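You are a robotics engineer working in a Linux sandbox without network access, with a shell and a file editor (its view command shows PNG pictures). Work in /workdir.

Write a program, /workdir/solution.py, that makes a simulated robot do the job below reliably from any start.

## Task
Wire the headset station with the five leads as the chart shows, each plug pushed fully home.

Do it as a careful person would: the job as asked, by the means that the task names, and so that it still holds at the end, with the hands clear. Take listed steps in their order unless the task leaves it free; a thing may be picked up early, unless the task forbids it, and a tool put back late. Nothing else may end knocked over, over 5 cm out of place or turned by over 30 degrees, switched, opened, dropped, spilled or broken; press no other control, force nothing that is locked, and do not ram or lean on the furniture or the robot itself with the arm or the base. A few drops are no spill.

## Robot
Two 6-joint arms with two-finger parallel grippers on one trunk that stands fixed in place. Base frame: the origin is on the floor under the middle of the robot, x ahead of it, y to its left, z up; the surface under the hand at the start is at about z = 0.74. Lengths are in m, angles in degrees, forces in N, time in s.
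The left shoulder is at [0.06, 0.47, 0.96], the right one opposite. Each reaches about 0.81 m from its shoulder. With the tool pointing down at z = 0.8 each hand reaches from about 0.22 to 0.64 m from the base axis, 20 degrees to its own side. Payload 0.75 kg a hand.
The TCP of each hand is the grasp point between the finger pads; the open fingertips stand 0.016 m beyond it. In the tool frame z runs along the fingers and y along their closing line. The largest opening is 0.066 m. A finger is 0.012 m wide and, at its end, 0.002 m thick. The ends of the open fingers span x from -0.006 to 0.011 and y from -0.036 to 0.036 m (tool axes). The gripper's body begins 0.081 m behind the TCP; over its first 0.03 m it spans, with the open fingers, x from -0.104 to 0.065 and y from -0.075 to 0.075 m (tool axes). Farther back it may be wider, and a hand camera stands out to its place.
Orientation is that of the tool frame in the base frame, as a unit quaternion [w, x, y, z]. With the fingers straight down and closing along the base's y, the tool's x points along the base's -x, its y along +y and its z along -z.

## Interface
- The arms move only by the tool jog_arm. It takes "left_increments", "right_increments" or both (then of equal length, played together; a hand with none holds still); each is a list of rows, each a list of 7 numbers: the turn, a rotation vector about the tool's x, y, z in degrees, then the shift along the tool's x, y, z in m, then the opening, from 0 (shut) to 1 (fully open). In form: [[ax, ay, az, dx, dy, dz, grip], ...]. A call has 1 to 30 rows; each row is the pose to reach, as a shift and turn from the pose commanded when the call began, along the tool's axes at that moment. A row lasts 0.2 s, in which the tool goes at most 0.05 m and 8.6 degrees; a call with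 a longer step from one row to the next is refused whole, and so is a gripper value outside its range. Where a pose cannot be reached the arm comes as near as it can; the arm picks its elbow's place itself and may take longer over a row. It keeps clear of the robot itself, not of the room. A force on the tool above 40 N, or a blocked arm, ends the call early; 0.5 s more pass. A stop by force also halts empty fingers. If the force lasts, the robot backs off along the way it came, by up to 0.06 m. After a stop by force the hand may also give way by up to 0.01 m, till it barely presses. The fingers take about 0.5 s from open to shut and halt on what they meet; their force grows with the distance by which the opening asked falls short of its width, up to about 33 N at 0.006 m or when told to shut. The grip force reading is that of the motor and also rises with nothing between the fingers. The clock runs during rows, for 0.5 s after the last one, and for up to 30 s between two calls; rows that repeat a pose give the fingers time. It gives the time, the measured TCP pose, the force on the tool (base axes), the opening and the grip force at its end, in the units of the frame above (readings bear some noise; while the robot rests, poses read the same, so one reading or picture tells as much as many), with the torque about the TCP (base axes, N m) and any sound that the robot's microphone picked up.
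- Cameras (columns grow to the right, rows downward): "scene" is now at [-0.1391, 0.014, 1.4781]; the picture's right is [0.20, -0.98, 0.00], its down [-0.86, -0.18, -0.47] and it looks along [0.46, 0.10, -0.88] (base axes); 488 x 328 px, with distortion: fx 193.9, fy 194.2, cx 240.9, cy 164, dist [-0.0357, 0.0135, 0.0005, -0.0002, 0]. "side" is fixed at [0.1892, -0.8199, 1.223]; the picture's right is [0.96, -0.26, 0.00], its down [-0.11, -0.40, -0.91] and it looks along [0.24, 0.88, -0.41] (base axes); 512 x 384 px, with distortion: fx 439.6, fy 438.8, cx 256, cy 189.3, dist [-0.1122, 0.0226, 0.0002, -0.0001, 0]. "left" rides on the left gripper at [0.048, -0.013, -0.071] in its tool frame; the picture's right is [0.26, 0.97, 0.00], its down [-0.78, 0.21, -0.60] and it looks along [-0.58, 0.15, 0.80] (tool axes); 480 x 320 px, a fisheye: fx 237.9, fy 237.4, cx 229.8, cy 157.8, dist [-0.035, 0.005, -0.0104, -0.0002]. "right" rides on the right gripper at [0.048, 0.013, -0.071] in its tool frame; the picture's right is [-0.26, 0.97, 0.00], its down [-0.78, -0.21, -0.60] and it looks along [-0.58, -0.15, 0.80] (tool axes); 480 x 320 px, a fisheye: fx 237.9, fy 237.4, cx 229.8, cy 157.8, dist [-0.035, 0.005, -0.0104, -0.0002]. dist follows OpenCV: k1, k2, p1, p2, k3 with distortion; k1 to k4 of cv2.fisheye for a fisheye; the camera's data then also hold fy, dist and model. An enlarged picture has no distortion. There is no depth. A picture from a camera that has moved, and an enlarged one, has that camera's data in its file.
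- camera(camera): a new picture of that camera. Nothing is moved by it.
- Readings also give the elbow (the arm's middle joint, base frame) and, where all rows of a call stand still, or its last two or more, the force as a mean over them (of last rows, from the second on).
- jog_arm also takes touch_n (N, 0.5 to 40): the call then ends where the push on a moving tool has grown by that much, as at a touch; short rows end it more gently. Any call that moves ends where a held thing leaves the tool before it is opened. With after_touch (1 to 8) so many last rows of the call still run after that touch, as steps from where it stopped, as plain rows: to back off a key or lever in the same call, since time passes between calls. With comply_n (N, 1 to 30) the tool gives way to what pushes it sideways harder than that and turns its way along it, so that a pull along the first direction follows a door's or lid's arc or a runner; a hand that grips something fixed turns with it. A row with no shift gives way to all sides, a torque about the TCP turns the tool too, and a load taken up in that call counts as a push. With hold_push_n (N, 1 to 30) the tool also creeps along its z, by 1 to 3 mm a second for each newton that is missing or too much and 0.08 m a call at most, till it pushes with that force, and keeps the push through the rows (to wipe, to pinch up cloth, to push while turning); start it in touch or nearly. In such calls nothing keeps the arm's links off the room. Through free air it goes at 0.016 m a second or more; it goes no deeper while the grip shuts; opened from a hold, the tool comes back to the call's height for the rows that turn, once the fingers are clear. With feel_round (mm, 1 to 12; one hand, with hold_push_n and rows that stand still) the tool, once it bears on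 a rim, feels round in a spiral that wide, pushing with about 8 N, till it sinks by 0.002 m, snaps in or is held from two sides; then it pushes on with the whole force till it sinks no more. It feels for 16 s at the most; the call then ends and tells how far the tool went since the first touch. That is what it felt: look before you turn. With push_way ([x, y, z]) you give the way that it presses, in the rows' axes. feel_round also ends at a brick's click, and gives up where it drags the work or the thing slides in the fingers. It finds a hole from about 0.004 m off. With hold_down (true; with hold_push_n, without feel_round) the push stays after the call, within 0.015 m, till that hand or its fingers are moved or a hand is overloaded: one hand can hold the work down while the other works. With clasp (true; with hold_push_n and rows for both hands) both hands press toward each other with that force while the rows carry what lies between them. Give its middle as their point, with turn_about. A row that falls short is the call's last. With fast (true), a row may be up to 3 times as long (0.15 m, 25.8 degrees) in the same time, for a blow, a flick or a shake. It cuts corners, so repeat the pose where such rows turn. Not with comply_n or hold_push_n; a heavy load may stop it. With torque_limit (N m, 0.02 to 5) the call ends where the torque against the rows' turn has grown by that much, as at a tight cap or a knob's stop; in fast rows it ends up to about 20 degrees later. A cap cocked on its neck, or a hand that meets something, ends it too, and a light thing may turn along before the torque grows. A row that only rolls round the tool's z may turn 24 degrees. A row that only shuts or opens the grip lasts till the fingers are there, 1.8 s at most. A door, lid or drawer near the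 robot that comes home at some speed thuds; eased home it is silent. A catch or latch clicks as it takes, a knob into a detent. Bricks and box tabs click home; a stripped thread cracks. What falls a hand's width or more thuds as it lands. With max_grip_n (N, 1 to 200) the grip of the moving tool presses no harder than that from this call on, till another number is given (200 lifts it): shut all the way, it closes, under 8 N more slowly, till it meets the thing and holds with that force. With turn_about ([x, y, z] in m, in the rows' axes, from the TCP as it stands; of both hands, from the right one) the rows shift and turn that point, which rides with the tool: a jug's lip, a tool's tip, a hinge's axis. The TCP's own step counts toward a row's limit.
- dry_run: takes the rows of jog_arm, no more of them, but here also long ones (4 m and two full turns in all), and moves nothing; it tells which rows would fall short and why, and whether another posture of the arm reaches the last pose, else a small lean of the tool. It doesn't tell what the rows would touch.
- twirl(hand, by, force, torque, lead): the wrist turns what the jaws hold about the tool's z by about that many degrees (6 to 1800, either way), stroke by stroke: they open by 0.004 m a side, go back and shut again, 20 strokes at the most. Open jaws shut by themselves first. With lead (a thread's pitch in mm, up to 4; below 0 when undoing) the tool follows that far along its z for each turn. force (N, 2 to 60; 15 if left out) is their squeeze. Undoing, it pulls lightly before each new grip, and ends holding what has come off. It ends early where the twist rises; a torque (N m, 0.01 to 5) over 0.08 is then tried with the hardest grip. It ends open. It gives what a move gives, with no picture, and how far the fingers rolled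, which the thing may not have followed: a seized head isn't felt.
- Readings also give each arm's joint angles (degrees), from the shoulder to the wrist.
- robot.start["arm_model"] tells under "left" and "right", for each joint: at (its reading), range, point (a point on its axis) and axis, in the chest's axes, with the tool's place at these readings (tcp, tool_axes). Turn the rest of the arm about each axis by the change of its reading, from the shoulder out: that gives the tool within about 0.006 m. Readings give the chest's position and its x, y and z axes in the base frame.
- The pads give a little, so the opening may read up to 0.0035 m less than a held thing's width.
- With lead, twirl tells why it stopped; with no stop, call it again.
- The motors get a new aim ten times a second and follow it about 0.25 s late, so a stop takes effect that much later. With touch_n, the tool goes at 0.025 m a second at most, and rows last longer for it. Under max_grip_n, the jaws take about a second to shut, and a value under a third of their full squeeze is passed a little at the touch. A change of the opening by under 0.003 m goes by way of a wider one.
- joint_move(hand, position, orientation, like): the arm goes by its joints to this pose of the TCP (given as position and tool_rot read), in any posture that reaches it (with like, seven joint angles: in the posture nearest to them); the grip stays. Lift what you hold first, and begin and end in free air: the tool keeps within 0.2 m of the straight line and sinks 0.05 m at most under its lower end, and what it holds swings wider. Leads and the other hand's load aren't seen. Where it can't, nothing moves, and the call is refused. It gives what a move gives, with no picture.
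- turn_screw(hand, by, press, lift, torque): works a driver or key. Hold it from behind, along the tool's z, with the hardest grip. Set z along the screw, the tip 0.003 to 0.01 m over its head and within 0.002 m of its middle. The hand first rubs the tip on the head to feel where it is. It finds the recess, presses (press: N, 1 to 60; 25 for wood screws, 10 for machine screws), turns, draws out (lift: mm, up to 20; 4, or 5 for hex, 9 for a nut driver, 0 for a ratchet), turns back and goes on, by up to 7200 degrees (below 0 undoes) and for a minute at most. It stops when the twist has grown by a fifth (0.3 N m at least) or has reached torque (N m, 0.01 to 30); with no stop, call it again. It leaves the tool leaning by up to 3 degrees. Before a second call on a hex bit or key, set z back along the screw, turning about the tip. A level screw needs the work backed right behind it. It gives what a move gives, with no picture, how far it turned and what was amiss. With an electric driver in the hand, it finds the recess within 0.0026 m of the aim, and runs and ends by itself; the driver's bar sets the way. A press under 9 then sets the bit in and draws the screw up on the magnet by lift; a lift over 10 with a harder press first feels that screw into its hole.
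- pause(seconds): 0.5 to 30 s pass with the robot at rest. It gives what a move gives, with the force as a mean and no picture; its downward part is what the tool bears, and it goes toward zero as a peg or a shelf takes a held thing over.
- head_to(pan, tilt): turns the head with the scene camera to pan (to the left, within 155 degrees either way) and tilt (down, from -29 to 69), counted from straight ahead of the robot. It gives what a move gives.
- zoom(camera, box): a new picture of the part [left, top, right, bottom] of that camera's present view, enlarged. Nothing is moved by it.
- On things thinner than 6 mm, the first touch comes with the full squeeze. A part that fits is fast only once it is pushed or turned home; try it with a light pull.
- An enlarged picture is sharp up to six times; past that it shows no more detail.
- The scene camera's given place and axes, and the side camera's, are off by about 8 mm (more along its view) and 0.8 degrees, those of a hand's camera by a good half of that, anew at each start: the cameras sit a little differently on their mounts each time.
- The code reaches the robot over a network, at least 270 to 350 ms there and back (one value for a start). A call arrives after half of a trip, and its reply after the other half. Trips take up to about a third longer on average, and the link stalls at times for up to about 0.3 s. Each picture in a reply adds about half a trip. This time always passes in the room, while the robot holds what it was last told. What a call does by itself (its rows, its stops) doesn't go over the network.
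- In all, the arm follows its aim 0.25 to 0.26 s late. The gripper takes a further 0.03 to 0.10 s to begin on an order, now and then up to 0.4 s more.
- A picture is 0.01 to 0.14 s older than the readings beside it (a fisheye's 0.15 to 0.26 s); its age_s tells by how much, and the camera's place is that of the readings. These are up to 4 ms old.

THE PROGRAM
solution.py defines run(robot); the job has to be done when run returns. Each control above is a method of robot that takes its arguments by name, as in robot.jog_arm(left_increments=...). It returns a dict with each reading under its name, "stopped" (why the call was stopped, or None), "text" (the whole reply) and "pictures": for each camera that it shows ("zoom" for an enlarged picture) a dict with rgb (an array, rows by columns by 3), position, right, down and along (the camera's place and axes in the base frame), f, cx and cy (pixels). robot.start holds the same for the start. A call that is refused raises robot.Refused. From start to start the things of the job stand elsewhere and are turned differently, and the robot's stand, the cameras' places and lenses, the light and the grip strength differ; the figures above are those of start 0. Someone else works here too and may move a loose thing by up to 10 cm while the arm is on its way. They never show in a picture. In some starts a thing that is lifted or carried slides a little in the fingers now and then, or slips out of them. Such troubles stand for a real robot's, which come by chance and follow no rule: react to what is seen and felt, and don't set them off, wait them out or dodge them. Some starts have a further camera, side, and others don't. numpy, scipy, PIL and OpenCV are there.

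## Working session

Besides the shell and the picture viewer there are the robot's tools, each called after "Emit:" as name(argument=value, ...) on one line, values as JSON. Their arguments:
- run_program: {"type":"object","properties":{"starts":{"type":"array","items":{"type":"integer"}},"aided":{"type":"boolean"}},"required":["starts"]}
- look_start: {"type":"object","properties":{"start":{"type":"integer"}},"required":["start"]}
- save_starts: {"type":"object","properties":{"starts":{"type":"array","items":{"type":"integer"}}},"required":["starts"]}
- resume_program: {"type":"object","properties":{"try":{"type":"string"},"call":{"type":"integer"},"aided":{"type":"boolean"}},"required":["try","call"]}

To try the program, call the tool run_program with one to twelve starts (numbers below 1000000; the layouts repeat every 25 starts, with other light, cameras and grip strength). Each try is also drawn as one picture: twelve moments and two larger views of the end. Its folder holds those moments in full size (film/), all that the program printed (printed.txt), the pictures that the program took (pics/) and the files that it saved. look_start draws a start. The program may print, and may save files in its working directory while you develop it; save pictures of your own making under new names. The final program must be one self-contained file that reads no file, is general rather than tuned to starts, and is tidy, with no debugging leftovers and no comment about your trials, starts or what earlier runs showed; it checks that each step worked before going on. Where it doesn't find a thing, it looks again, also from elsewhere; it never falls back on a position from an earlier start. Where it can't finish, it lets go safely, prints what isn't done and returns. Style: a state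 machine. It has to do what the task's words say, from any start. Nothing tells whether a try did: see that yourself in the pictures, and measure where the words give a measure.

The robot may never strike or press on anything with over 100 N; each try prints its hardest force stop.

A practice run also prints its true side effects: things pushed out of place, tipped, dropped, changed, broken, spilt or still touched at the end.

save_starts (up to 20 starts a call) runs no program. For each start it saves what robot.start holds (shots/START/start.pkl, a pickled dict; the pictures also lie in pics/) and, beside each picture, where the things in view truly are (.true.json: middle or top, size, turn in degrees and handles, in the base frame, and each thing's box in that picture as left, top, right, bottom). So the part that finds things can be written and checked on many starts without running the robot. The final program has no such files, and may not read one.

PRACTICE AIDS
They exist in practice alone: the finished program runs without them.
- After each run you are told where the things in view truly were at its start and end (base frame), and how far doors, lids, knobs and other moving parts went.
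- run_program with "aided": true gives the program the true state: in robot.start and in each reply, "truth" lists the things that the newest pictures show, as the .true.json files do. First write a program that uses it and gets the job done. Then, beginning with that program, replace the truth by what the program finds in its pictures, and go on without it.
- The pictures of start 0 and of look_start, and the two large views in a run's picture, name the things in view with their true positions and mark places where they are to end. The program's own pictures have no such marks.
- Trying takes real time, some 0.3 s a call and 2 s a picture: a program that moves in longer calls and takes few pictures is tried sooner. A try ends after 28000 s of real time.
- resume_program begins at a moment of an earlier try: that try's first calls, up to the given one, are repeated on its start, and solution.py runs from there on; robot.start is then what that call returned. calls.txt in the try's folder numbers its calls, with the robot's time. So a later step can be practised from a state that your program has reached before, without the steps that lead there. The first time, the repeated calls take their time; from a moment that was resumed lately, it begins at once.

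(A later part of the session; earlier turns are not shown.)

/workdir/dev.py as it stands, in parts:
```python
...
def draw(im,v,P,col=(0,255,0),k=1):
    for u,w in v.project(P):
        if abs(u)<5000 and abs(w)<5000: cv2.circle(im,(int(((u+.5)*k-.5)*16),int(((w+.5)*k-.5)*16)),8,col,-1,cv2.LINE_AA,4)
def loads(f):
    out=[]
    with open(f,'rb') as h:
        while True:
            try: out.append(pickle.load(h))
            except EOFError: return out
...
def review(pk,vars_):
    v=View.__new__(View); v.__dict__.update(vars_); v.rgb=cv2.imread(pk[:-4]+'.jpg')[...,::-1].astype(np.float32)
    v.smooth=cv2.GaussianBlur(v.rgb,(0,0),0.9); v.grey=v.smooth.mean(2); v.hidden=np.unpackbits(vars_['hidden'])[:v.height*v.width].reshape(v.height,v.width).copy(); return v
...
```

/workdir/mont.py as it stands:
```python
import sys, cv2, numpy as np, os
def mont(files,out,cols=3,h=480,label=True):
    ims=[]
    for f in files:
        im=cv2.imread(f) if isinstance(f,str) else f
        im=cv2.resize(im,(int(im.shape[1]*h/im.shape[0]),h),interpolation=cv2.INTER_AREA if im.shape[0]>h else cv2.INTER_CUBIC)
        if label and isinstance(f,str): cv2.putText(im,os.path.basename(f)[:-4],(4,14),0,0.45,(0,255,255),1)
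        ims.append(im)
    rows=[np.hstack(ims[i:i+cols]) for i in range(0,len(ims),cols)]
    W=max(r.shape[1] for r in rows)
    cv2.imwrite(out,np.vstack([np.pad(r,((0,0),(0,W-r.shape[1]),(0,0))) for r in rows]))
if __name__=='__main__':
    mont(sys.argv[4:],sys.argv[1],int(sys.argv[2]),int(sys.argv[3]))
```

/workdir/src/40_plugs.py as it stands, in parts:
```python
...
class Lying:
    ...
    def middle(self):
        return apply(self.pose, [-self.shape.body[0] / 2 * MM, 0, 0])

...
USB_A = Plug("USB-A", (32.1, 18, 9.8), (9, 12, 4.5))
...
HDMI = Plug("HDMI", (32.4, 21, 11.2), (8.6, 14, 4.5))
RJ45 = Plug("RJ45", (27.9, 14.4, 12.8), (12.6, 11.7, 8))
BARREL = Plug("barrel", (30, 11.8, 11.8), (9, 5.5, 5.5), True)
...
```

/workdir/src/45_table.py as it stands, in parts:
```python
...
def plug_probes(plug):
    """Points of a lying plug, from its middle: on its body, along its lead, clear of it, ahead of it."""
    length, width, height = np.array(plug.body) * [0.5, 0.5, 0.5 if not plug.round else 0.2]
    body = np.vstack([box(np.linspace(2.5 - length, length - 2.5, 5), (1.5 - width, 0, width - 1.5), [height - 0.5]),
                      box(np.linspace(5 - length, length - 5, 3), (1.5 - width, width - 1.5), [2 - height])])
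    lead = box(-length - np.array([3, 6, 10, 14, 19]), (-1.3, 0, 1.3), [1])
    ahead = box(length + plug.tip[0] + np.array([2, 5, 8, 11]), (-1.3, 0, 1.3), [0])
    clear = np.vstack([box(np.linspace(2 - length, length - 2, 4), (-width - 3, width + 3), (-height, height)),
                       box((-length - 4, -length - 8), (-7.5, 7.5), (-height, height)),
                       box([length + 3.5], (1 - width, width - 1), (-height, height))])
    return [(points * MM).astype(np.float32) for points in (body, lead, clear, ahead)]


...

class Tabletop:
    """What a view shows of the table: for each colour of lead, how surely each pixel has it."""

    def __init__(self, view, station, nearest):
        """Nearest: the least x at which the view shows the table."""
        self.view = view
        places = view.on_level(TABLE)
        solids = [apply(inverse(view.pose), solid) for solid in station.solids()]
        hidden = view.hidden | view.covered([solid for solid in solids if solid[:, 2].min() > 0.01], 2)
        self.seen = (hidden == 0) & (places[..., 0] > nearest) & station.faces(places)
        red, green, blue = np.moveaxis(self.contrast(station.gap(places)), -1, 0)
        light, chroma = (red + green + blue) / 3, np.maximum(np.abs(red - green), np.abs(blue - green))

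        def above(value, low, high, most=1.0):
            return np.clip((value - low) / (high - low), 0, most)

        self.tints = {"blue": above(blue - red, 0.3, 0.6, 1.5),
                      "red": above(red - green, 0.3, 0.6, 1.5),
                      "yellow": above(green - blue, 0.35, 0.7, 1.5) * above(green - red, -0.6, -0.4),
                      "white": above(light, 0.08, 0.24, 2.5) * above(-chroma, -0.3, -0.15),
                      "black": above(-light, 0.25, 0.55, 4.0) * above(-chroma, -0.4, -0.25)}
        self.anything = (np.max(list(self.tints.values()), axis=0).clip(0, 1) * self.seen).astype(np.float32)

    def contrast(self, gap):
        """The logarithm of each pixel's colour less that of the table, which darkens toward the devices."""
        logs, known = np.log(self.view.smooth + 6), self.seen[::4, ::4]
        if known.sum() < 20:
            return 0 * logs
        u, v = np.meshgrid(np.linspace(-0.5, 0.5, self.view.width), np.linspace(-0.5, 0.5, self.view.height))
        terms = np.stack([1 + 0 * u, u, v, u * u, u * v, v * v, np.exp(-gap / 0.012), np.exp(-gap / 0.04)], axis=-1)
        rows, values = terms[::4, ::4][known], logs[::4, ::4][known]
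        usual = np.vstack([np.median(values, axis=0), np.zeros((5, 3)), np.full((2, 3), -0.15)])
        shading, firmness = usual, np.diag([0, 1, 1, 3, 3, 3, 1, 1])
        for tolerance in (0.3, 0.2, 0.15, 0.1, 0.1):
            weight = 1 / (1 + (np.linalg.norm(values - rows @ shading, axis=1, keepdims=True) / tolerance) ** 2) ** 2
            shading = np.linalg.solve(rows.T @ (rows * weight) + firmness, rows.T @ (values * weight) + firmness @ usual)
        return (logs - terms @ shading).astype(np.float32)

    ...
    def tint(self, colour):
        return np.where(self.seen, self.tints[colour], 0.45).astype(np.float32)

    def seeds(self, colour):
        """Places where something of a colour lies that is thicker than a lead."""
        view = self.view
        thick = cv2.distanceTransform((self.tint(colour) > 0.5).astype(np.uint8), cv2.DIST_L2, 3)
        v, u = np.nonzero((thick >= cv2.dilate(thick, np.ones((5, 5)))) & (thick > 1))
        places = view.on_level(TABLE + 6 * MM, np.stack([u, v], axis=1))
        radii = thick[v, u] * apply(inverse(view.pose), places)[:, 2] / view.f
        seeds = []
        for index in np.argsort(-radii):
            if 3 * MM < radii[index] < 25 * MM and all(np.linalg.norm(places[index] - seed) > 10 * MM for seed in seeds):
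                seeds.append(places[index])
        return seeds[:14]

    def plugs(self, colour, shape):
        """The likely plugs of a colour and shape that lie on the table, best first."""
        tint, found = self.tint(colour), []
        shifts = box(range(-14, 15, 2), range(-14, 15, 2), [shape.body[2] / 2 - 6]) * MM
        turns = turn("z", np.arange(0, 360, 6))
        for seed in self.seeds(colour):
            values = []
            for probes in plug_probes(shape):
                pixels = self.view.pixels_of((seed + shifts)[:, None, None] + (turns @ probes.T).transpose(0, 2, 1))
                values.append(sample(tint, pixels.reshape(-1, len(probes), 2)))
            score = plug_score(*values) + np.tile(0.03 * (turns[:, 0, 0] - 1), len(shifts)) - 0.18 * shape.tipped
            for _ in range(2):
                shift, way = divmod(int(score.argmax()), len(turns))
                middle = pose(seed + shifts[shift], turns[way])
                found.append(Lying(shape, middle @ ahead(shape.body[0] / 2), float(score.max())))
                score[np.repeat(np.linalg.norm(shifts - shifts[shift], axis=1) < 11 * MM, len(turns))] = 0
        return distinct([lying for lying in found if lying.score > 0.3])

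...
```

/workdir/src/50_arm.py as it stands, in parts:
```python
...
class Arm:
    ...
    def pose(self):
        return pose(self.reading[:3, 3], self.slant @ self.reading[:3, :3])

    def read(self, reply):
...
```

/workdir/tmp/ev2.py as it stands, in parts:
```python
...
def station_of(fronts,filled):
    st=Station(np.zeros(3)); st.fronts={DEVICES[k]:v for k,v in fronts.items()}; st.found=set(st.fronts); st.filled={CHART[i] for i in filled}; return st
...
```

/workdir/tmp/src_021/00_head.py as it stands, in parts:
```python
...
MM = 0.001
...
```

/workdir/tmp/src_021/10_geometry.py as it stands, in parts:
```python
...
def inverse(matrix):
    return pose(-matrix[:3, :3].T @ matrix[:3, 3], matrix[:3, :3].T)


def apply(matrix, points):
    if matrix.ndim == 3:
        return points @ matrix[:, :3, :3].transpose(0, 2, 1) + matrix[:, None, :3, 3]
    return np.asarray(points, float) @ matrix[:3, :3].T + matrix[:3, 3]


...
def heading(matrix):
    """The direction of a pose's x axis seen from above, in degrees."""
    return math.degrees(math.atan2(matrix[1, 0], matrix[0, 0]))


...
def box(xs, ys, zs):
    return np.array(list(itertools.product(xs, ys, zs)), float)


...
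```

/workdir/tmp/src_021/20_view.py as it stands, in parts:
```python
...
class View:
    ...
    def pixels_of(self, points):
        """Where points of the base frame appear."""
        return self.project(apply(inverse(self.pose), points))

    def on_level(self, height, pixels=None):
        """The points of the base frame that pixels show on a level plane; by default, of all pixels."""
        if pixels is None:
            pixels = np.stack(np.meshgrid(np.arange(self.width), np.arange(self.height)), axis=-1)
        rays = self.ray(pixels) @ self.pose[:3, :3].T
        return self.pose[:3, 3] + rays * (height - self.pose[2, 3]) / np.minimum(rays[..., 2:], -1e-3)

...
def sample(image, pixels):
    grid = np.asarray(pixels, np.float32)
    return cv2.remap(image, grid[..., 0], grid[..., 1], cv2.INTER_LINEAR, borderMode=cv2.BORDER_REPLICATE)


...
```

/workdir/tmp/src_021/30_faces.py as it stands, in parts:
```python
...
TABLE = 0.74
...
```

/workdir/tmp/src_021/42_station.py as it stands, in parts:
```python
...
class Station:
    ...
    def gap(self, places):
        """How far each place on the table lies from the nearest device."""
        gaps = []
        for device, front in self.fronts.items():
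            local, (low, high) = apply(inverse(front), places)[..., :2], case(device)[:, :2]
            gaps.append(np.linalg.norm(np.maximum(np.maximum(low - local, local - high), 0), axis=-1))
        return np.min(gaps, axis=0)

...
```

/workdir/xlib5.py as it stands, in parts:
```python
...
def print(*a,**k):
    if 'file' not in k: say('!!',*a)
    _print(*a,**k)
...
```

View /workdir/tmp/m1.png

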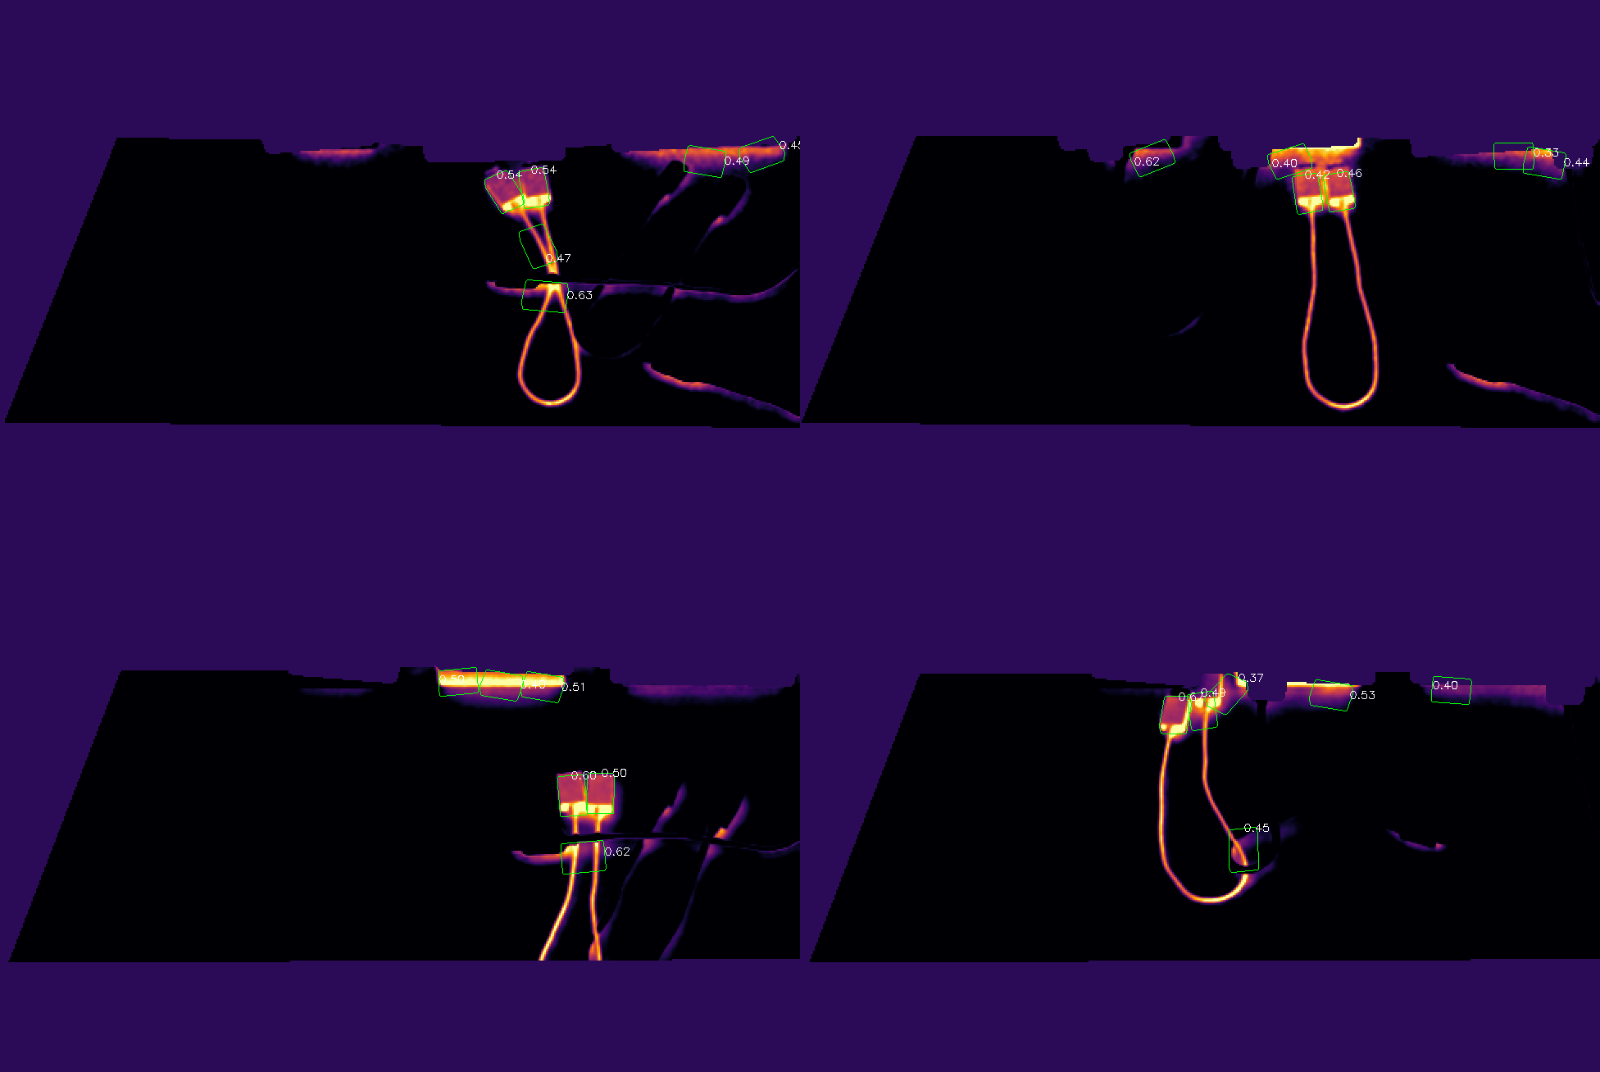

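```bash
cd /workdir && cp -r src tmp/src_023 && python3 - <<'E'
import re
p='src/45_table.py'; s=open(p).read()
old=s[s.index("    clear = np.vstack([box(np.linspace(2 - length"):s.index("class Tabletop")]
new='''    beside = np.vstack([box(np.linspace(2 - length, length - 2, 4), [width + 3], (-height, height)),
                        box((-length - 4, -length - 8), [7.5], (-height, height)),
                        box([length + 3.5], [width - 1], (-height, height))])
    clear = np.vstack([beside, beside * [1, -1, 1]])
    return [(points * MM).astype(np.float32) for points in (body, lead, clear, ahead)]


def plug_score(body, lead, clear, ahead):
    """How well the tints at the probes agree with a plug, from 0 to 1; a row for each pose."""
    level = np.maximum(np.median(body, axis=1, keepdims=True), 1.0)

    def share(values, gain):
        return np.minimum(gain * values / level, 1).mean(axis=1)

    lead, ahead = (values.reshape(len(values), -1, 3).max(axis=2) for values in (lead, ahead))
    sides = [share(side, 1) for side in np.split(clear.reshape(len(clear), -1, 2).min(axis=2), 2, axis=1)]
    crowded = 0.75 * np.minimum(*sides) + 0.25 * np.maximum(*sides)
    return share(body, 1.15) ** 2 * (0.55 + 0.45 * share(lead, 1.5)) - crowded - 0.15 * share(ahead, 1)


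'''
s=s.replace(old,new)
s=s.replace('''        self.view = view
        places = view.on_level(TABLE)''','''        self.view, self.station = view, station
        places = view.on_level(TABLE)''')
s=s.replace('''            score = plug_score(*values) + np.tile(0.03 * (turns[:, 0, 0] - 1), len(shifts)) - 0.18 * shape.tipped
''','''            behind = (seed + shifts[:, None] - 0.035 * turns[:, :, 0]).reshape(-1, 3)
            score = plug_score(*values) + np.tile(0.03 * (turns[:, 0, 0] - 1), len(shifts)) - 0.18 * shape.tipped
            score -= 0.5 * np.clip(1 - self.station.gap(behind) / 0.04, 0, 1)
''')
open(p,'w').write(s)
E
(time python3 tmp/ev2.py '023*' black > tmp/o1.txt 2>&1 &  python3 tmp/ev2.py '021*' black > tmp/o2.txt 2>&1; wait); cat tmp/o1.txt tmp/o2.txt
```

```text
OK  023_start2/v/042_s_survey black (413 43 6 0.76 d12) (415 21 0 0.59 d9) true [(423, 50), (422, 26)]
BAD 023_start2/v/072_s_survey black (495 207 -6 0.75 d12) (499 183 -30 0.45 d33) true [(503, 216), (531, 191)]
OK  023_start2/v/079_s_survey black (479 235 12 0.73 d19) (501 213 -12 0.58 d13) true [(493, 248), (509, 223)]
OK  023_start2/v/091_l_search black *(508 233 0 0.37 d10) (519 203 -12 0.43 d23) true [(497, 249), (508, 223)]
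OK  023_start2/v/110_s_survey black *(477 242 6 0.51 d21) (492 223 12 0.67 d16) true [(497, 249), (508, 223)]
OK  023_start2/v/117_s_survey black *(477 242 6 0.55 d22) (496 216 0 0.59 d14) true [(497, 249), (508, 223)]
OK  023_start7/v/059_s_survey black (483 111 12 0.52 d12) (481 85 12 0.57 d14) true [(491, 102), (492, 76)]
BAD 023_start7/v/064_l_search black (488 92 18 0.67 d11) *(391 39 102 0.55 d108) true [(491, 102), (492, 76)]
BAD 023_start7/v/093_s_survey black (520 -63 60 0.33 d142) (516 -280 -84 0.34 d357) true [(493, 102), (492, 76)]
OK  023_start7/v/100_s_survey black *(496 116 12 0.56 d14) (487 86 12 0.72 d12) true [(495, 102), (496, 78)]
BAD 023_start7/v/104_s_survey black (506 122 30 0.41 d29) (348 -81 -102 0.84 d10) true [(509, 93), (350, -91)]
BAD 023_start7/v/111_s_survey black (501 -83 -84 0.43 d174) true [(510, 91)]
BAD 023_start7/v/113_l_search black (352 41 -24 0.70 d166) true [(510, 91)]
29 bad 6 low 7
BAD 021_start0/v/009_s_survey black (448 111 12 0.78 d2) (397 76 -102 0.66 d64) true [(450, 112), (475, 98)]
OK  021_start0/v/031_s_survey black (505 136 -30 0.57 d5) (497 116 -36 0.65 d7) true [(510, 136), (504, 115)]
22 bad 1 low 1
real	1m54.165s
user	1m45.181s
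sys	0m9.157s
```

```bash
cd /workdir && python3 tmp/t1.py black runs/023_start7/v/093_s_survey runs/023_start7/v/111_s_survey runs/021_start0/v/009_s_survey runs/023_start7/v/064_l_search; python3 mont.py tmp/m2.png 2 520 runs/023_start7/v/093_s_survey.jpg runs/023_start7/v/111_s_survey.jpg runs/021_start0/v/009_s_survey.jpg runs/023_start7/v/115_l_search.jpg
```

```text
(no output)
```

View /workdir/tmp/m1.png

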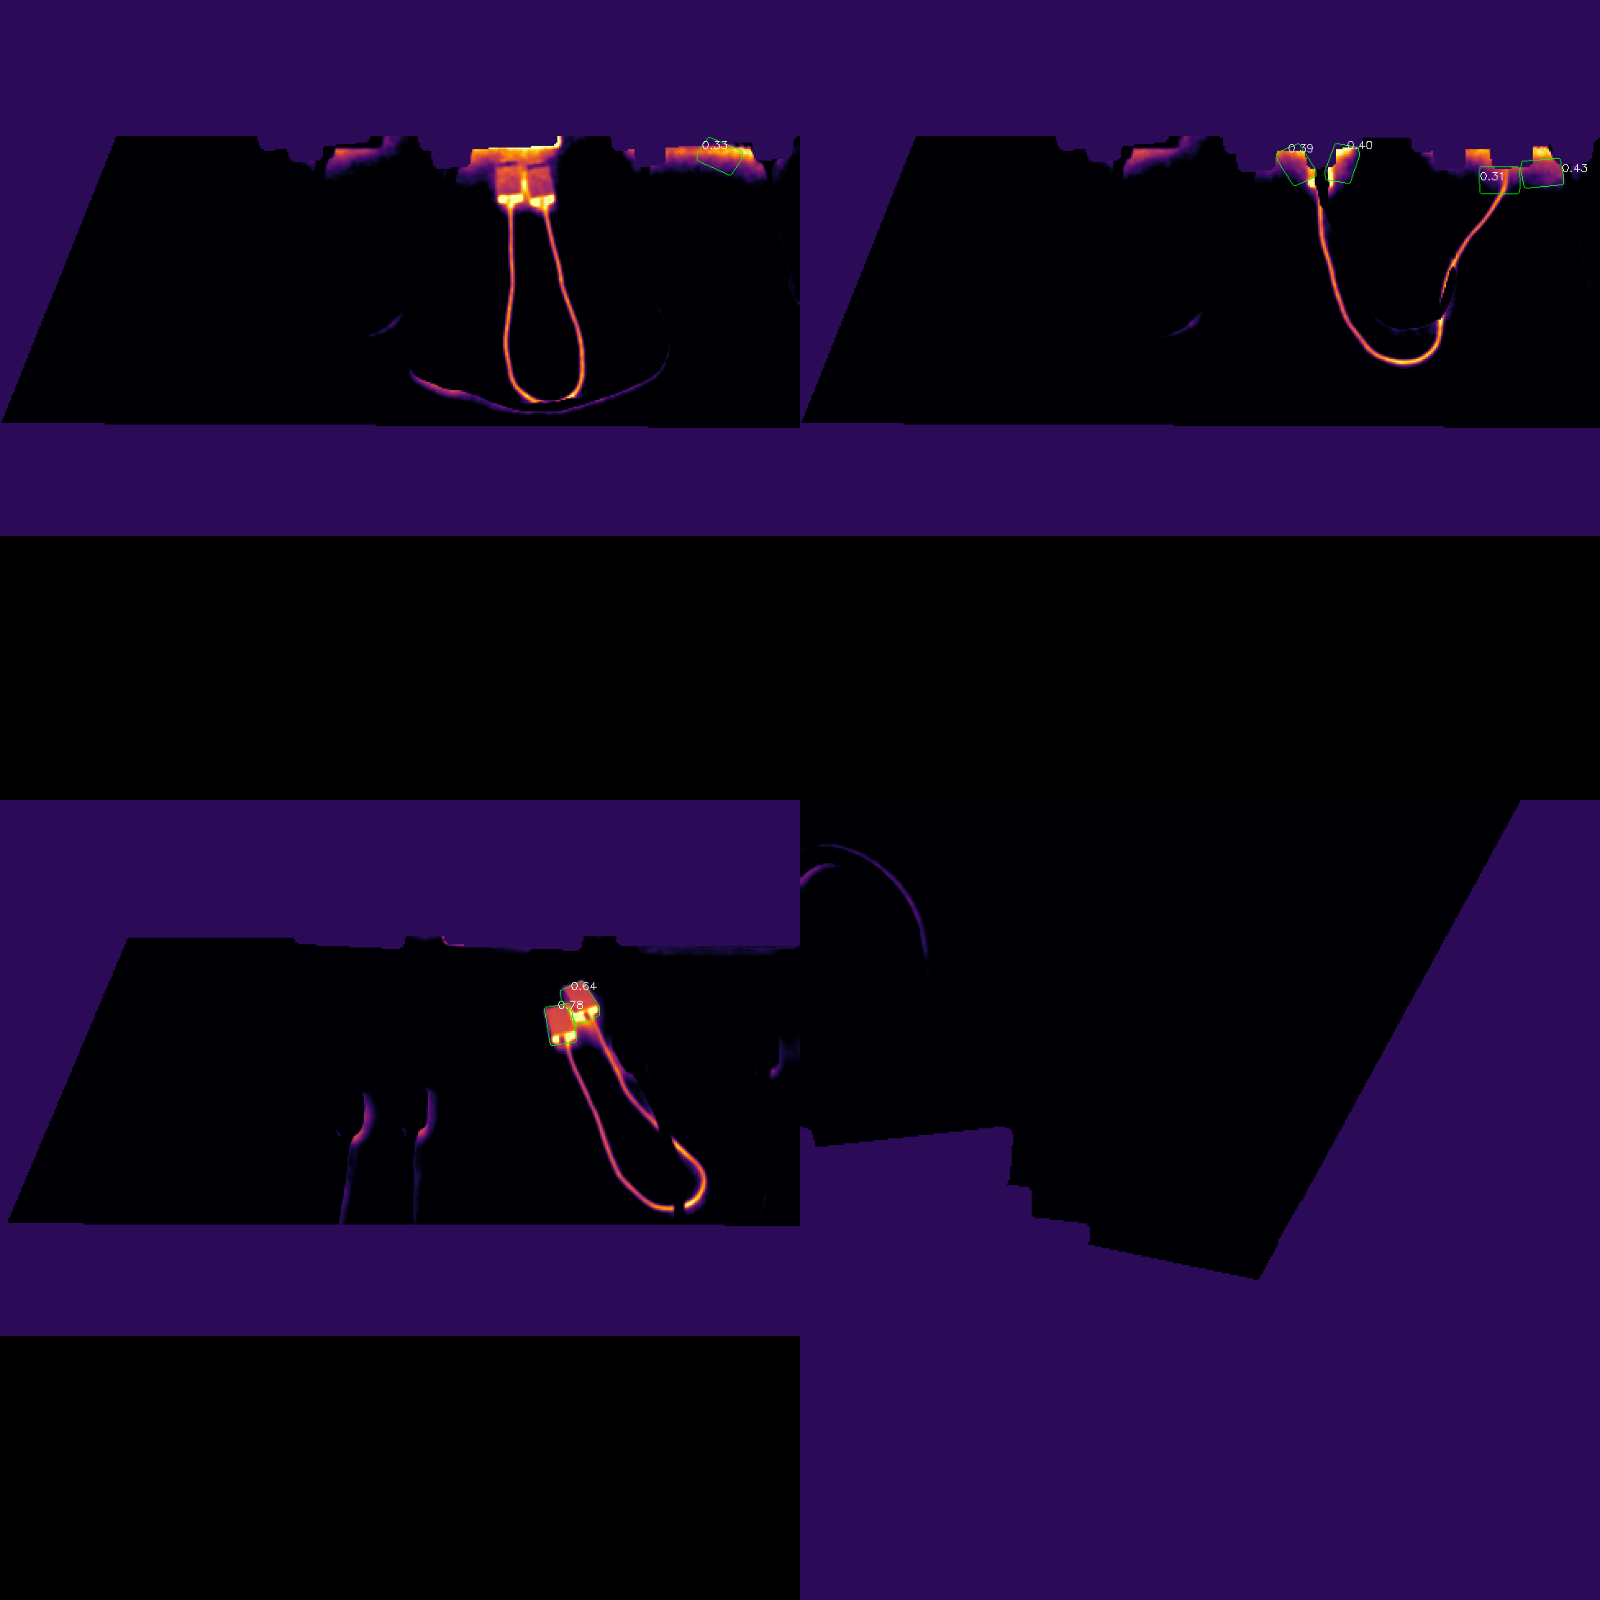

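View /workdir/tmp/m2.png

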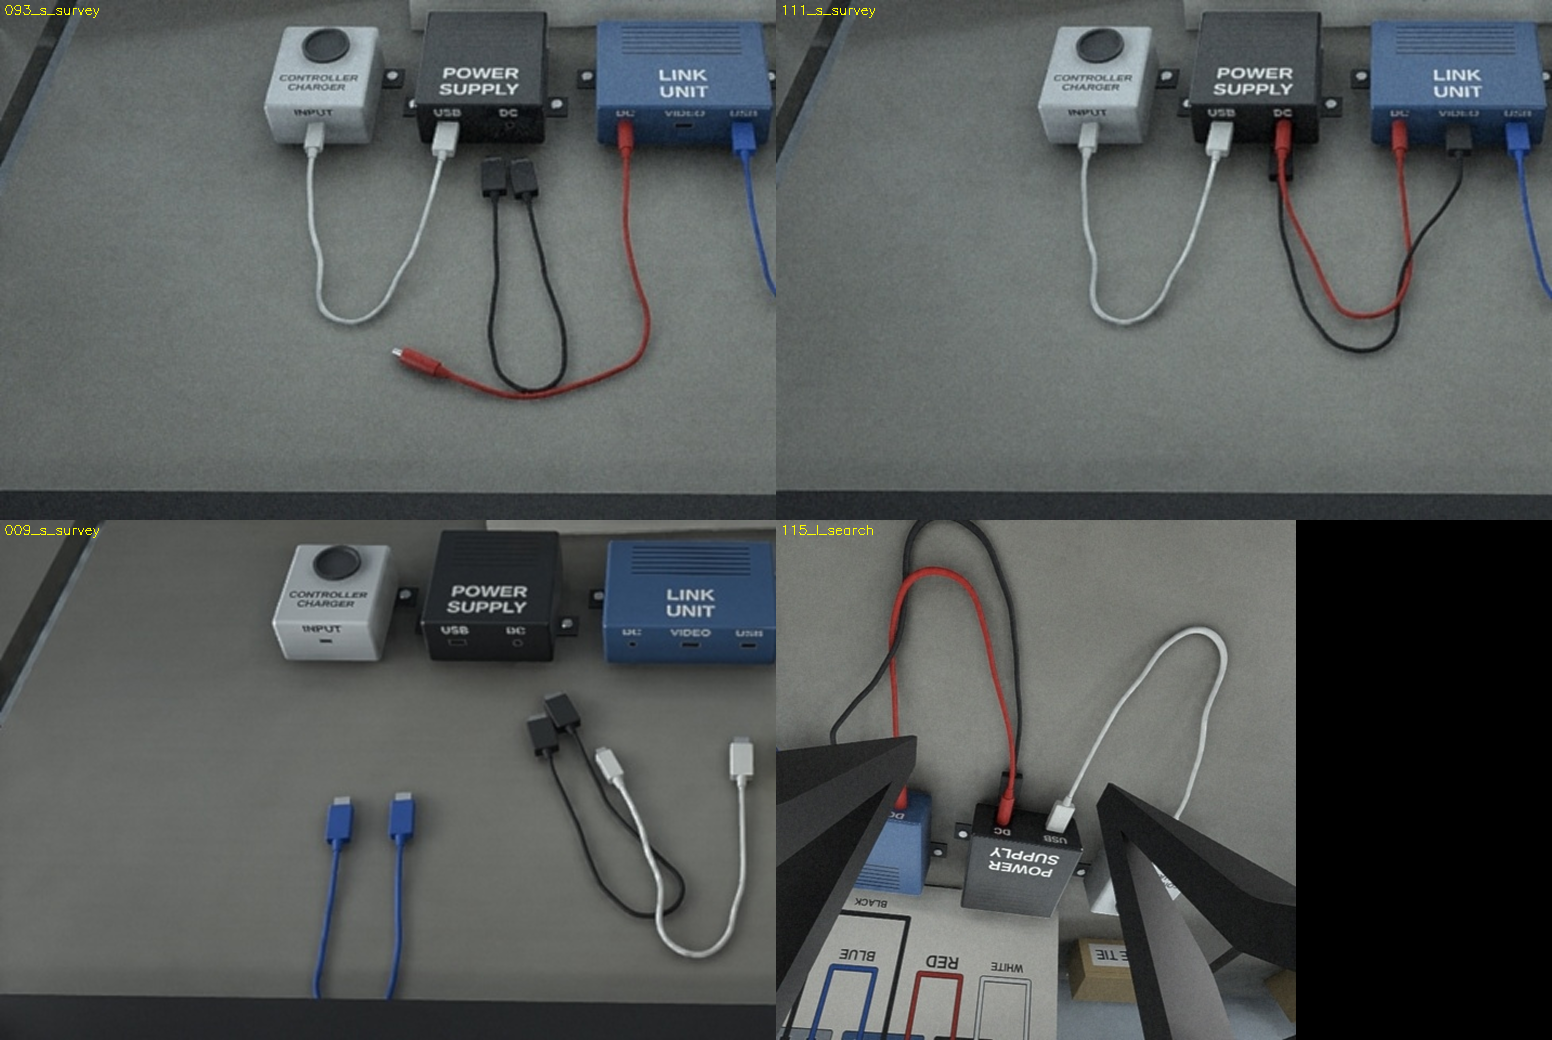

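```bash
cd /workdir && python3 - <<'E'
p='src/45_table.py'; s=open(p).read()
s=s.replace('''        red, green, blue = np.moveaxis(self.contrast(station.gap(places)), -1, 0)
''','''        self.gap = station.gap(places).astype(np.float32)
        red, green, blue = np.moveaxis(self.contrast(), -1, 0)
''')
s=s.replace("def contrast(self, gap):","def contrast(self):")
s=s.replace("np.exp(-gap / 0.012), np.exp(-gap / 0.04)","np.exp(-self.gap / 0.012), np.exp(-self.gap / 0.04)")
s=s.replace('''        v, u = np.nonzero((thick >= cv2.dilate(thick, np.ones((5, 5)))) & (thick > 1))
''','''        v, u = np.nonzero((thick >= 0.9 * cv2.dilate(thick, np.ones((3, 3)))) & (thick > 1))
''')
s=s.replace('''        seeds = []
        for index in np.argsort(-radii):
            if 3 * MM < radii[index] < 25 * MM and all(np.linalg.norm(places[index] - seed) > 10 * MM for seed in seeds):
                seeds.append(places[index])
        return seeds[:14]
''','''        merit = np.where(radii > 3 * MM, np.minimum(radii, 10 * MM) + np.minimum(self.gap[v, u], 0.03) / 5, 0)
        seeds = []
        while len(seeds) < 14 and merit.any():
            seeds.append(places[merit.argmax()])
            merit[np.linalg.norm(places - seeds[-1], axis=1) < 13 * MM] = 0
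        return seeds
''')
s=s.replace('''        tint, found = self.tint(colour), []
''','''        tint, found = self.tint(colour), []
        in_the_open = tint * np.clip(self.gap / 0.015 - 0.5, 0, 1)
''')
s=s.replace('''            for probes in plug_probes(shape):
''','''            for probes, image in zip(plug_probes(shape), (tint, tint, in_the_open, in_the_open)):
''')
s=s.replace("values.append(sample(tint, pixels.reshape","values.append(sample(image, pixels.reshape")
open(p,'w').write(s)
E
(time python3 tmp/ev2.py '023*' black > tmp/o1.txt 2>&1 &  python3 tmp/ev2.py '021*' black > tmp/o2.txt 2>&1; wait); cat tmp/o1.txt tmp/o2.txt
```

```text
OK  023_start2/v/042_s_survey black (415 45 6 0.79 d9) (415 21 0 0.60 d9) true [(423, 50), (422, 26)]
OK  023_start2/v/091_l_search black *(508 232 0 0.46 d9) (518 213 6 0.64 d14) true [(497, 249), (508, 223)]
BAD 023_start2/v/110_s_survey black (494 223 12 0.72 d14) (522 102 -54 0.55 d121) true [(497, 249), (508, 223)]
OK  023_start2/v/117_s_survey black *(477 242 6 0.55 d22) (498 214 -6 0.66 d14) true [(497, 249), (508, 223)]
BAD 023_start7/v/059_s_survey black (481 84 12 0.56 d14) (518 -278 60 0.54 d355) true [(491, 102), (492, 76)]
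BAD 023_start7/v/093_s_survey black (517 92 -84 0.55 d26) (521 -81 36 0.56 d159) true [(493, 102), (492, 76)]
BAD 023_start7/v/104_s_survey black (510 122 30 0.60 d29) (347 -81 -102 0.84 d10) true [(509, 93), (350, -91)]
BAD 023_start7/v/111_s_survey black (510 121 30 0.60 d30) true [(510, 91)]
BAD 023_start7/v/113_l_search black (352 41 -24 0.70 d166) true [(510, 91)]
29 bad 6 low 3
22 bad 0 low 0
real	1m36.765s
user	1m32.588s
sys	0m5.790s
```

```bash
cd /workdir && sed -i 's/(tint, tint, in_the_open, in_the_open)/(tint, in_the_open, in_the_open, in_the_open)/' src/45_table.py && cat > tmp/t2.py <<'E'
import sys; sys.path.insert(0,'/workdir'); sys.path.insert(0,'/workdir/tmp')
from dev import *
from ev2 import station_of
col=sys.argv[1]; shape={'black':HDMI,'white':USB_A,'blue':USB_A,'red':BARREL,'yellow':RJ45}[col]
ims=[]
for fn in sys.argv[2:]:
    for name,v,a,t in loads(fn+'.pkl'):
        if name=='table':
            view=review(fn+'.pkl',v); st=station_of(*a[:2]); T=Tabletop(view,st,a[2]); tint=T.tint(col); op=tint*np.clip(T.gap/0.015-0.5,0,1)
            print(fn,'seeds',[tuple(np.round(s[:2]/MM).astype(int).tolist()) for s in T.seeds(col)])
            im=cv2.applyColorMap(np.clip(tint*85,0,255).astype(np.uint8),cv2.COLORMAP_INFERNO); im=cv2.resize(im,None,fx=4,fy=4,interpolation=cv2.INTER_NEAREST)
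            L=T.plugs(col,shape)[:5]
            for l in L:
                m=l.pose@ahead(-shape.body[0]/2)
                vals=[sample(i,view.pixels_of(apply(m,p))[None]) for p,i in zip(plug_probes(shape),(tint,op,op,op))]
                print('  ',l.middle[:2]/MM,'%.0f %.2f'%(heading(l.pose),l.score),'body',np.round(vals[0][0],1).tolist(),'\n      lead',vals[1].reshape(-1,3).max(1),'clear',vals[2].reshape(-1,2).min(1),'ahead',vals[3].reshape(-1,3).max(1)) if '-v' in sys.argv or 1 else 0
                for p,c in zip(plug_probes(shape),((0,255,0),(255,255,0),(255,255,255),(255,0,0))): draw(im,view,apply(inverse(view.pose)@m,p),c,4)
            u,w=(view.pixels_of(L[0].middle)*4).astype(int); u=np.clip(u,300,im.shape[1]-300); w=np.clip(w,200,im.shape[0]-200); ims.append(im[w-200:w+200,u-300:u+300]); break
cv2.imwrite('/workdir/tmp/m1.png',np.hstack(ims))
E
python3 tmp/t2.py black runs/023_start7/v/093_s_survey runs/023_start7/v/059_s_survey | sed 's/0000[0-9]*//g; s/9999[0-9]*/9/g' | cut -c1-260
```

```text
runs/023_start7/v/093_s_survey seeds [(507, 106), (505, 92), (502, 118), (495, 101), (491, 87), (481, 111), (481, 98), (477, 84), (514, 122), (511, -85), (518, 88), (518, -70), (516, 136), (520, -56)]
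   [520.6 -80.7] 36 0.56 body [0.4, 1.6, 0.89, 0.4, 2.2, 1.29, 1.0, 2.7, 2.09, 0.4, 1.1, 2.5, 0.4, 0.5, 1.89, 0.69, 0.6, 2.79, 1.0, 0.89, 2.2] 
      lead [1.2  1.07 0.77 0.42 0.04] clear [0.14 0.39 0.86 0.   0.42 0.22 0.   0.03 0.02 0.   0.   0.   0.   0.  ] ahead [0. 0. 0. 0.]
   [517.09  92.37] -84 0.55 body [1.5, 2.0, 2.9, 1.6, 2.4, 1.89, 1.5, 2.2, 3.9, 1.2, 1.79, 2.9, 0.5, 1.6, 1.6, 2.09, 2.4, 1.7, 2.29, 1.39, 1.79] 
      lead [1.72 1.7  1.86 1.45 1.19] clear [0.   0.   0.   0.   0.35 0.34 0.17 1.74 0.83 0.96 0.48 0.77 0.94 0.08] ahead [0.02 0.   0.   0.  ]
   [521.52 -60.49] 54 0.54 body [2.7, 1.6, 0.8, 2.29, 2.29, 1.2, 0.8, 2.4, 1.2, 0.4, 1.7, 1.79, 0.4, 0.4, 1.89, 2.0, 0.4, 2.29, 0.8, 0.89, 1.2] 
      lead [1.16 1.   0.85 0.72 0.81] clear [0.04 0.18 0.47 0.19 0.16 0.15 0.   0.   0.   0.   0.   0.98 0.92 0.  ] ahead [0. 0. 0. 0.]
   [483.04  85.42] 18 0.54 body [1.6, 3.0, 4.0, 1.1, 1.5, 1.7, 1.29, 1.5, 1.79, 1.6, 1.39, 2.29, 1.6, 1.7, 2.4, 1.7, 2.29, 1.29, 2.0, 1.39, 2.59] 
      lead [2.84 2.45 1.99 1.53 1.21] clear [0.27 1.52 2.39 1.82 0.28 0.   2.12 0.   0.04 0.28 0.67 0.19 0.   0.98] ahead [0.87 1.46 1.85 1.73]
   [484.51 111.19] 6 0.52 body [4.0, 2.79, 2.29, 1.7, 1.29, 1.39, 1.79, 1.5, 1.6, 1.79, 1.6, 1.6, 2.0, 1.79, 1.6, 2.7, 1.5, 1.89, 1.5, 1.89, 1.7] 
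      lead [2.84 2.37 2.08 1.84 1.89] clear [0.   0.25 0.38 0.69 0.06 0.   1.2  1.18 2.12 2.61 1.96 0.37 0.04 1.8 ] ahead [0.76 1.46 1.69 1.4 ]
runs/023_start7/v/059_s_survey seeds [(507, 102), (503, 89), (494, 120), (493, 106), (489, 92), (479, 105), (477, 86), (516, 112), (518, 85), (516, 129), (507, 140), (517, 255), (516, -83), (502, -95)]
   [481.28  84.47] 12 0.56 body [2.4, 2.59, 4.0, 1.39, 1.6, 1.79, 1.29, 1.5, 1.79, 1.29, 1.6, 1.79, 1.5, 1.79, 1.89, 1.0, 1.79, 1.6, 1.79, 1.39, 2.0] 
      lead [2.54 2.47 2.19 2.09 1.8 ] clear [0.35 1.88 2.31 2.12 0.09 0.   2.03 0.   0.07 0.11 0.17 0.07 0.   1.26] ahead [1.36 0.93 1.84 1.89]
   [507.3   93.27] 30 0.53 body [1.29, 1.7, 1.7, 0.89, 1.79, 2.09, 1.6, 1.6, 1.89, 2.29, 2.0, 1.79, 3.29, 2.59, 2.0, 1.7, 1.79, 1.0, 2.29, 1.89, 1.6] 
      lead [1.6  1.57 1.62 1.4  3.33] clear [2.57 2.05 0.89 1.03 1.42 1.57 0.84 0.22 0.73 0.83 0.   1.01 0.41 0.  ] ahead [0.06 0.   0.   0.  ]
   [472.92 107.22] -144 0.53 body [0.6, 1.6, 1.6, 1.5, 1.29, 1.5, 4.0, 2.29, 1.89, 2.59, 4.0, 2.2, 2.5, 1.5, 3.2, 1.0, 1.5, 1.5, 3.4, 2.0, 1.6] 
      lead [1.78 1.84 1.84 1.28 0.71] clear [1.49 2.26 1.91 2.05 1.51 1.56 0.4  0.02 0.03 0.09 0.05 0.33 0.39 0.31] ahead [0. 0. 0. 0.]
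   [521.94 -72.59] 42 0.53 body [2.2, 1.2, 0.69, 2.2, 2.0, 1.0, 0.4, 1.7, 1.39, 0.4, 0.4, 1.7, 0.4, 0.4, 0.4, 1.5, 0.3, 2.29, 0.69, 0.4, 1.29] 
      lead [0.81 0.79 0.74 0.73 0.54] clear [0.01 0.24 0.   0.   0.14 0.13 0.   0.   0.   0.   0.   0.18 0.27 0.  ] ahead [0. 0. 0. 0.]
   [508.47 113.94] -6 0.50 body [1.7, 1.79, 0.89, 1.89, 1.6, 1.2, 1.7, 1.5, 1.29, 1.89, 2.2, 1.79, 2.5, 2.59, 2.79, 1.6, 1.39, 2.0, 1.39, 1.79, 1.6] 
      lead [1.68 1.73 1.67 1.51 3.82] clear [0.56 0.62 1.01 0.   0.99 0.53 0.   2.03 1.86 1.59 0.72 1.51 1.47 0.  ] ahead [0. 0. 0. 0.]
```

View /workdir/tmp/m1.png

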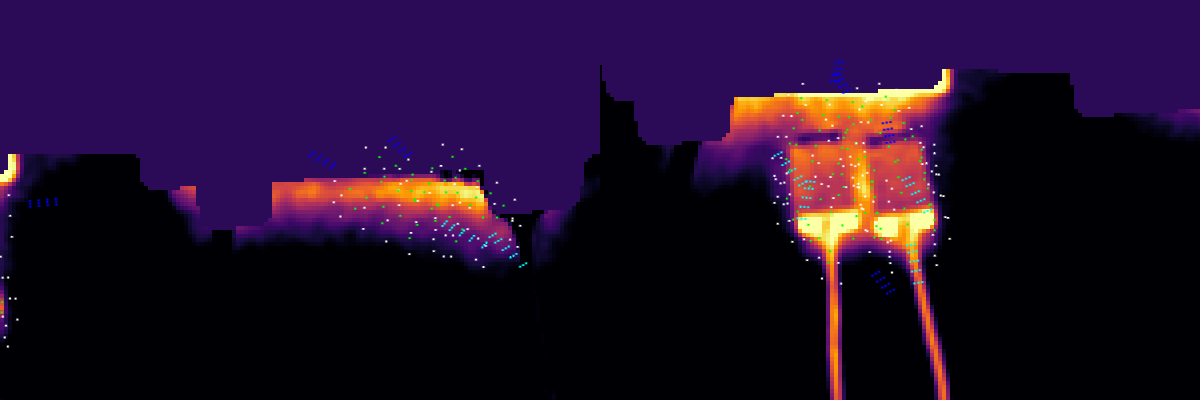

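```bash
cd /workdir && python3 - <<'E'
p='src/45_table.py'; s=open(p).read()
s=s.replace('''    lead = box(-length - np.array([3, 6, 10, 14, 19]), (-1.3, 0, 1.3), [1])
''','''    lead = np.vstack([box([-length - back], np.array([-1, 0, 1]) * max(back / 9, 1.3), [1]) for back in (6, 10, 14, 19, 25, 31)])
''')
s=s.replace("share(body, 1.15) ** 2 * (0.55 + 0.45 * share(lead, 1.5)) - crowded - 0.15 * share(ahead, 1)","share(body, 1.15) ** 2 * (0.4 + 0.6 * share(lead, 1.6)) - crowded - 0.15 * share(ahead, 1.6)")
s=s.replace('''        in_the_open = tint * np.clip(self.gap / 0.015 - 0.5, 0, 1)
''','''        in_the_open, strands = tint * np.clip(self.gap / 0.015 - 0.5, 0, 1), self.strands(colour)
''')
s=s.replace("(tint, in_the_open, in_the_open, in_the_open)","(tint, strands, in_the_open, strands)")
s=s.replace('''    def seeds(self, colour):''','''    def strands(self, colour):
        """The tint of what is as thin as a lead."""
        size = round(10 * MM * self.scale) | 1
        return cv2.morphologyEx(self.tint(colour), cv2.MORPH_TOPHAT, np.ones((size, size))) * self.seen

    def seeds(self, colour):''')
s=s.replace('''        self.gap = station.gap(places).astype(np.float32)
''','''        self.gap = station.gap(places).astype(np.float32)
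        self.scale = view.f / np.linalg.norm(view.on_level(TABLE, np.array([view.width, view.height]) / 2) - view.pose[:3, 3])
''')
open(p,'w').write(s)
E
(time python3 tmp/ev2.py '023*' black > tmp/o1.txt 2>&1 &  python3 tmp/ev2.py '021*' black > tmp/o2.txt 2>&1; wait); cat tmp/o1.txt tmp/o2.txt
```

```text
OK  023_start2/v/042_s_survey black (415 45 6 0.66 d9) (411 21 0 0.51 d12) true [(423, 50), (422, 26)]
OK  023_start2/v/079_s_survey black (480 235 12 0.66 d19) (500 213 -18 0.59 d13) true [(493, 248), (509, 223)]
OK  023_start2/v/091_l_search black *(508 232 0 0.46 d9) (518 213 6 0.64 d14) true [(497, 249), (508, 223)]
OK  023_start2/v/110_s_survey black *(477 242 6 0.55 d21) (492 223 12 0.72 d16) true [(497, 249), (508, 223)]
OK  023_start2/v/117_s_survey black *(477 242 6 0.56 d22) (498 214 -6 0.66 d14) true [(497, 249), (508, 223)]
OK  023_start7/v/093_s_survey black (481 111 12 0.60 d15) (483 85 18 0.65 d13) true [(493, 102), (492, 76)]
BAD 023_start7/v/104_s_survey black (510 122 30 0.57 d29) (347 -81 -102 0.84 d10) true [(509, 93), (350, -91)]
BAD 023_start7/v/111_s_survey black (510 121 30 0.60 d30) true [(510, 91)]
BAD 023_start7/v/113_l_search black (352 41 -24 0.70 d166) true [(510, 91)]
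29 bad 3 low 6
BAD 021_start0/v/009_s_survey black (448 111 12 0.80 d2) (397 76 -102 0.65 d64) true [(450, 112), (475, 98)]
22 bad 1 low 0
real	1m38.090s
user	1m32.841s
sys	0m6.849s
```

```bash
cd /workdir && python3 tmp/t1.py black runs/021_start0/v/010_s_survey runs/023_start7/v/116_l_search runs/023_start7/v/115_l_search runs/023_start7/v/117_r_search; python3 -c "
import cv2; im=cv2.imread('/workdir/tmp/m1.png'); cv2.imwrite('/workdir/tmp/m1.png',cv2.resize(im,None,fx=0.65,fy=0.65,interpolation=cv2.INTER_AREA))"; (python3 tmp/ev2.py '023*,021*' white,blue > tmp/o1.txt 2>&1 &  python3 tmp/ev2.py '023*,021*' red,yellow > tmp/o2.txt 2>&1; wait); cat tmp/o1.txt tmp/o2.txt
```

```text
OK  023_start1/v/009_s_survey white (503 122 -12 0.92 d8) *(502 167 -18 0.41 d10) true [(511, 162), (503, 114)]
OK  023_start1/v/061_s_survey white (413 239 -60 0.57 d4) true [(413, 235)]
OK  023_start14/v/049_s_survey white (491 34 12 0.94 d3) *(474 76 18 0.46 d4) true [(477, 79), (488, 34)]
OK  023_start7/v/009_s_survey white (478 -69 -36 0.93 d10) *(490 -23 -30 0.49 d15) true [(499, -35), (480, -79)]
OK  023_start7/v/052_s_survey white (444 22 -66 0.59 d10) true [(447, 13)]
OK  021_start0/v/133_s_survey blue (281 175 72 0.38 d4) (314 -19 -48 0.97 d4) true [(316, -22), (279, 171)]
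BAD 021_start3/v/113_s_survey white (481 407 0 0.59 d1000) true []
BAD 021_start3/v/140_l_search white *(354 288 108 0.75 d1000) true []
BAD 021_start5/v/186_s_survey white (477 357 0 0.67 d1000) true []
BAD 021_start5/v/197_l_search white (480 358 0 0.59 d1000) true []
BAD 021_start6/v/035_s_survey white (447 73 18 0.97 d4) (292 2 90 0.69 d166) true [(423, 104), (446, 77)]
OK  021_start6/v/084_s_survey white (415 144 -72 0.53 d6) true [(416, 150)]
BAD 021_start6/v/140_s_survey white (530 408 12 0.57 d1000) true []
BAD 021_start6/v/148_l_search white (466 435 -78 0.55 d1000) true []
59 bad 7 low 7
OK  023_start1/v/025_s_survey yellow (403 -14 78 0.59 d5) true [(405, -18)]
OK  023_start14/v/014_s_survey yellow (416 -167 18 0.57 d4) (432 -208 24 0.53 d8) true [(414, -171), (432, -216)]
OK  023_start14/v/031_s_survey yellow (422 -191 66 0.50 d6) true [(417, -194)]
OK  023_start2/v/024_s_survey red (273 -431 -114 0.44 d8) (419 -477 -78 0.96 d9) true [(427, -473), (277, -438)]
OK  023_start2/v/031_s_survey red (273 -430 -108 0.41 d8) (416 -478 -78 0.94 d10) true [(425, -474), (276, -437)]
OK  023_start7/v/020_s_survey yellow (447 -199 42 0.52 d13) true [(455, -209)]
66 bad 0 low 6Traceback (most recent call last):
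  File "/workdir/tmp/t1.py", line 6, in <module>
    for name,v,a,t in loads(fn+'.pkl'):
                      ~~~~~^^^^^^^^^^^
  File "/workdir/dev.py", line 13, in loads
    with open(f,'rb') as h:
         ~~~~^^^^^^^^
FileNotFoundError: [Errno 2] No such file or directory: 'runs/023_start7/v/116_l_search.pkl'
```

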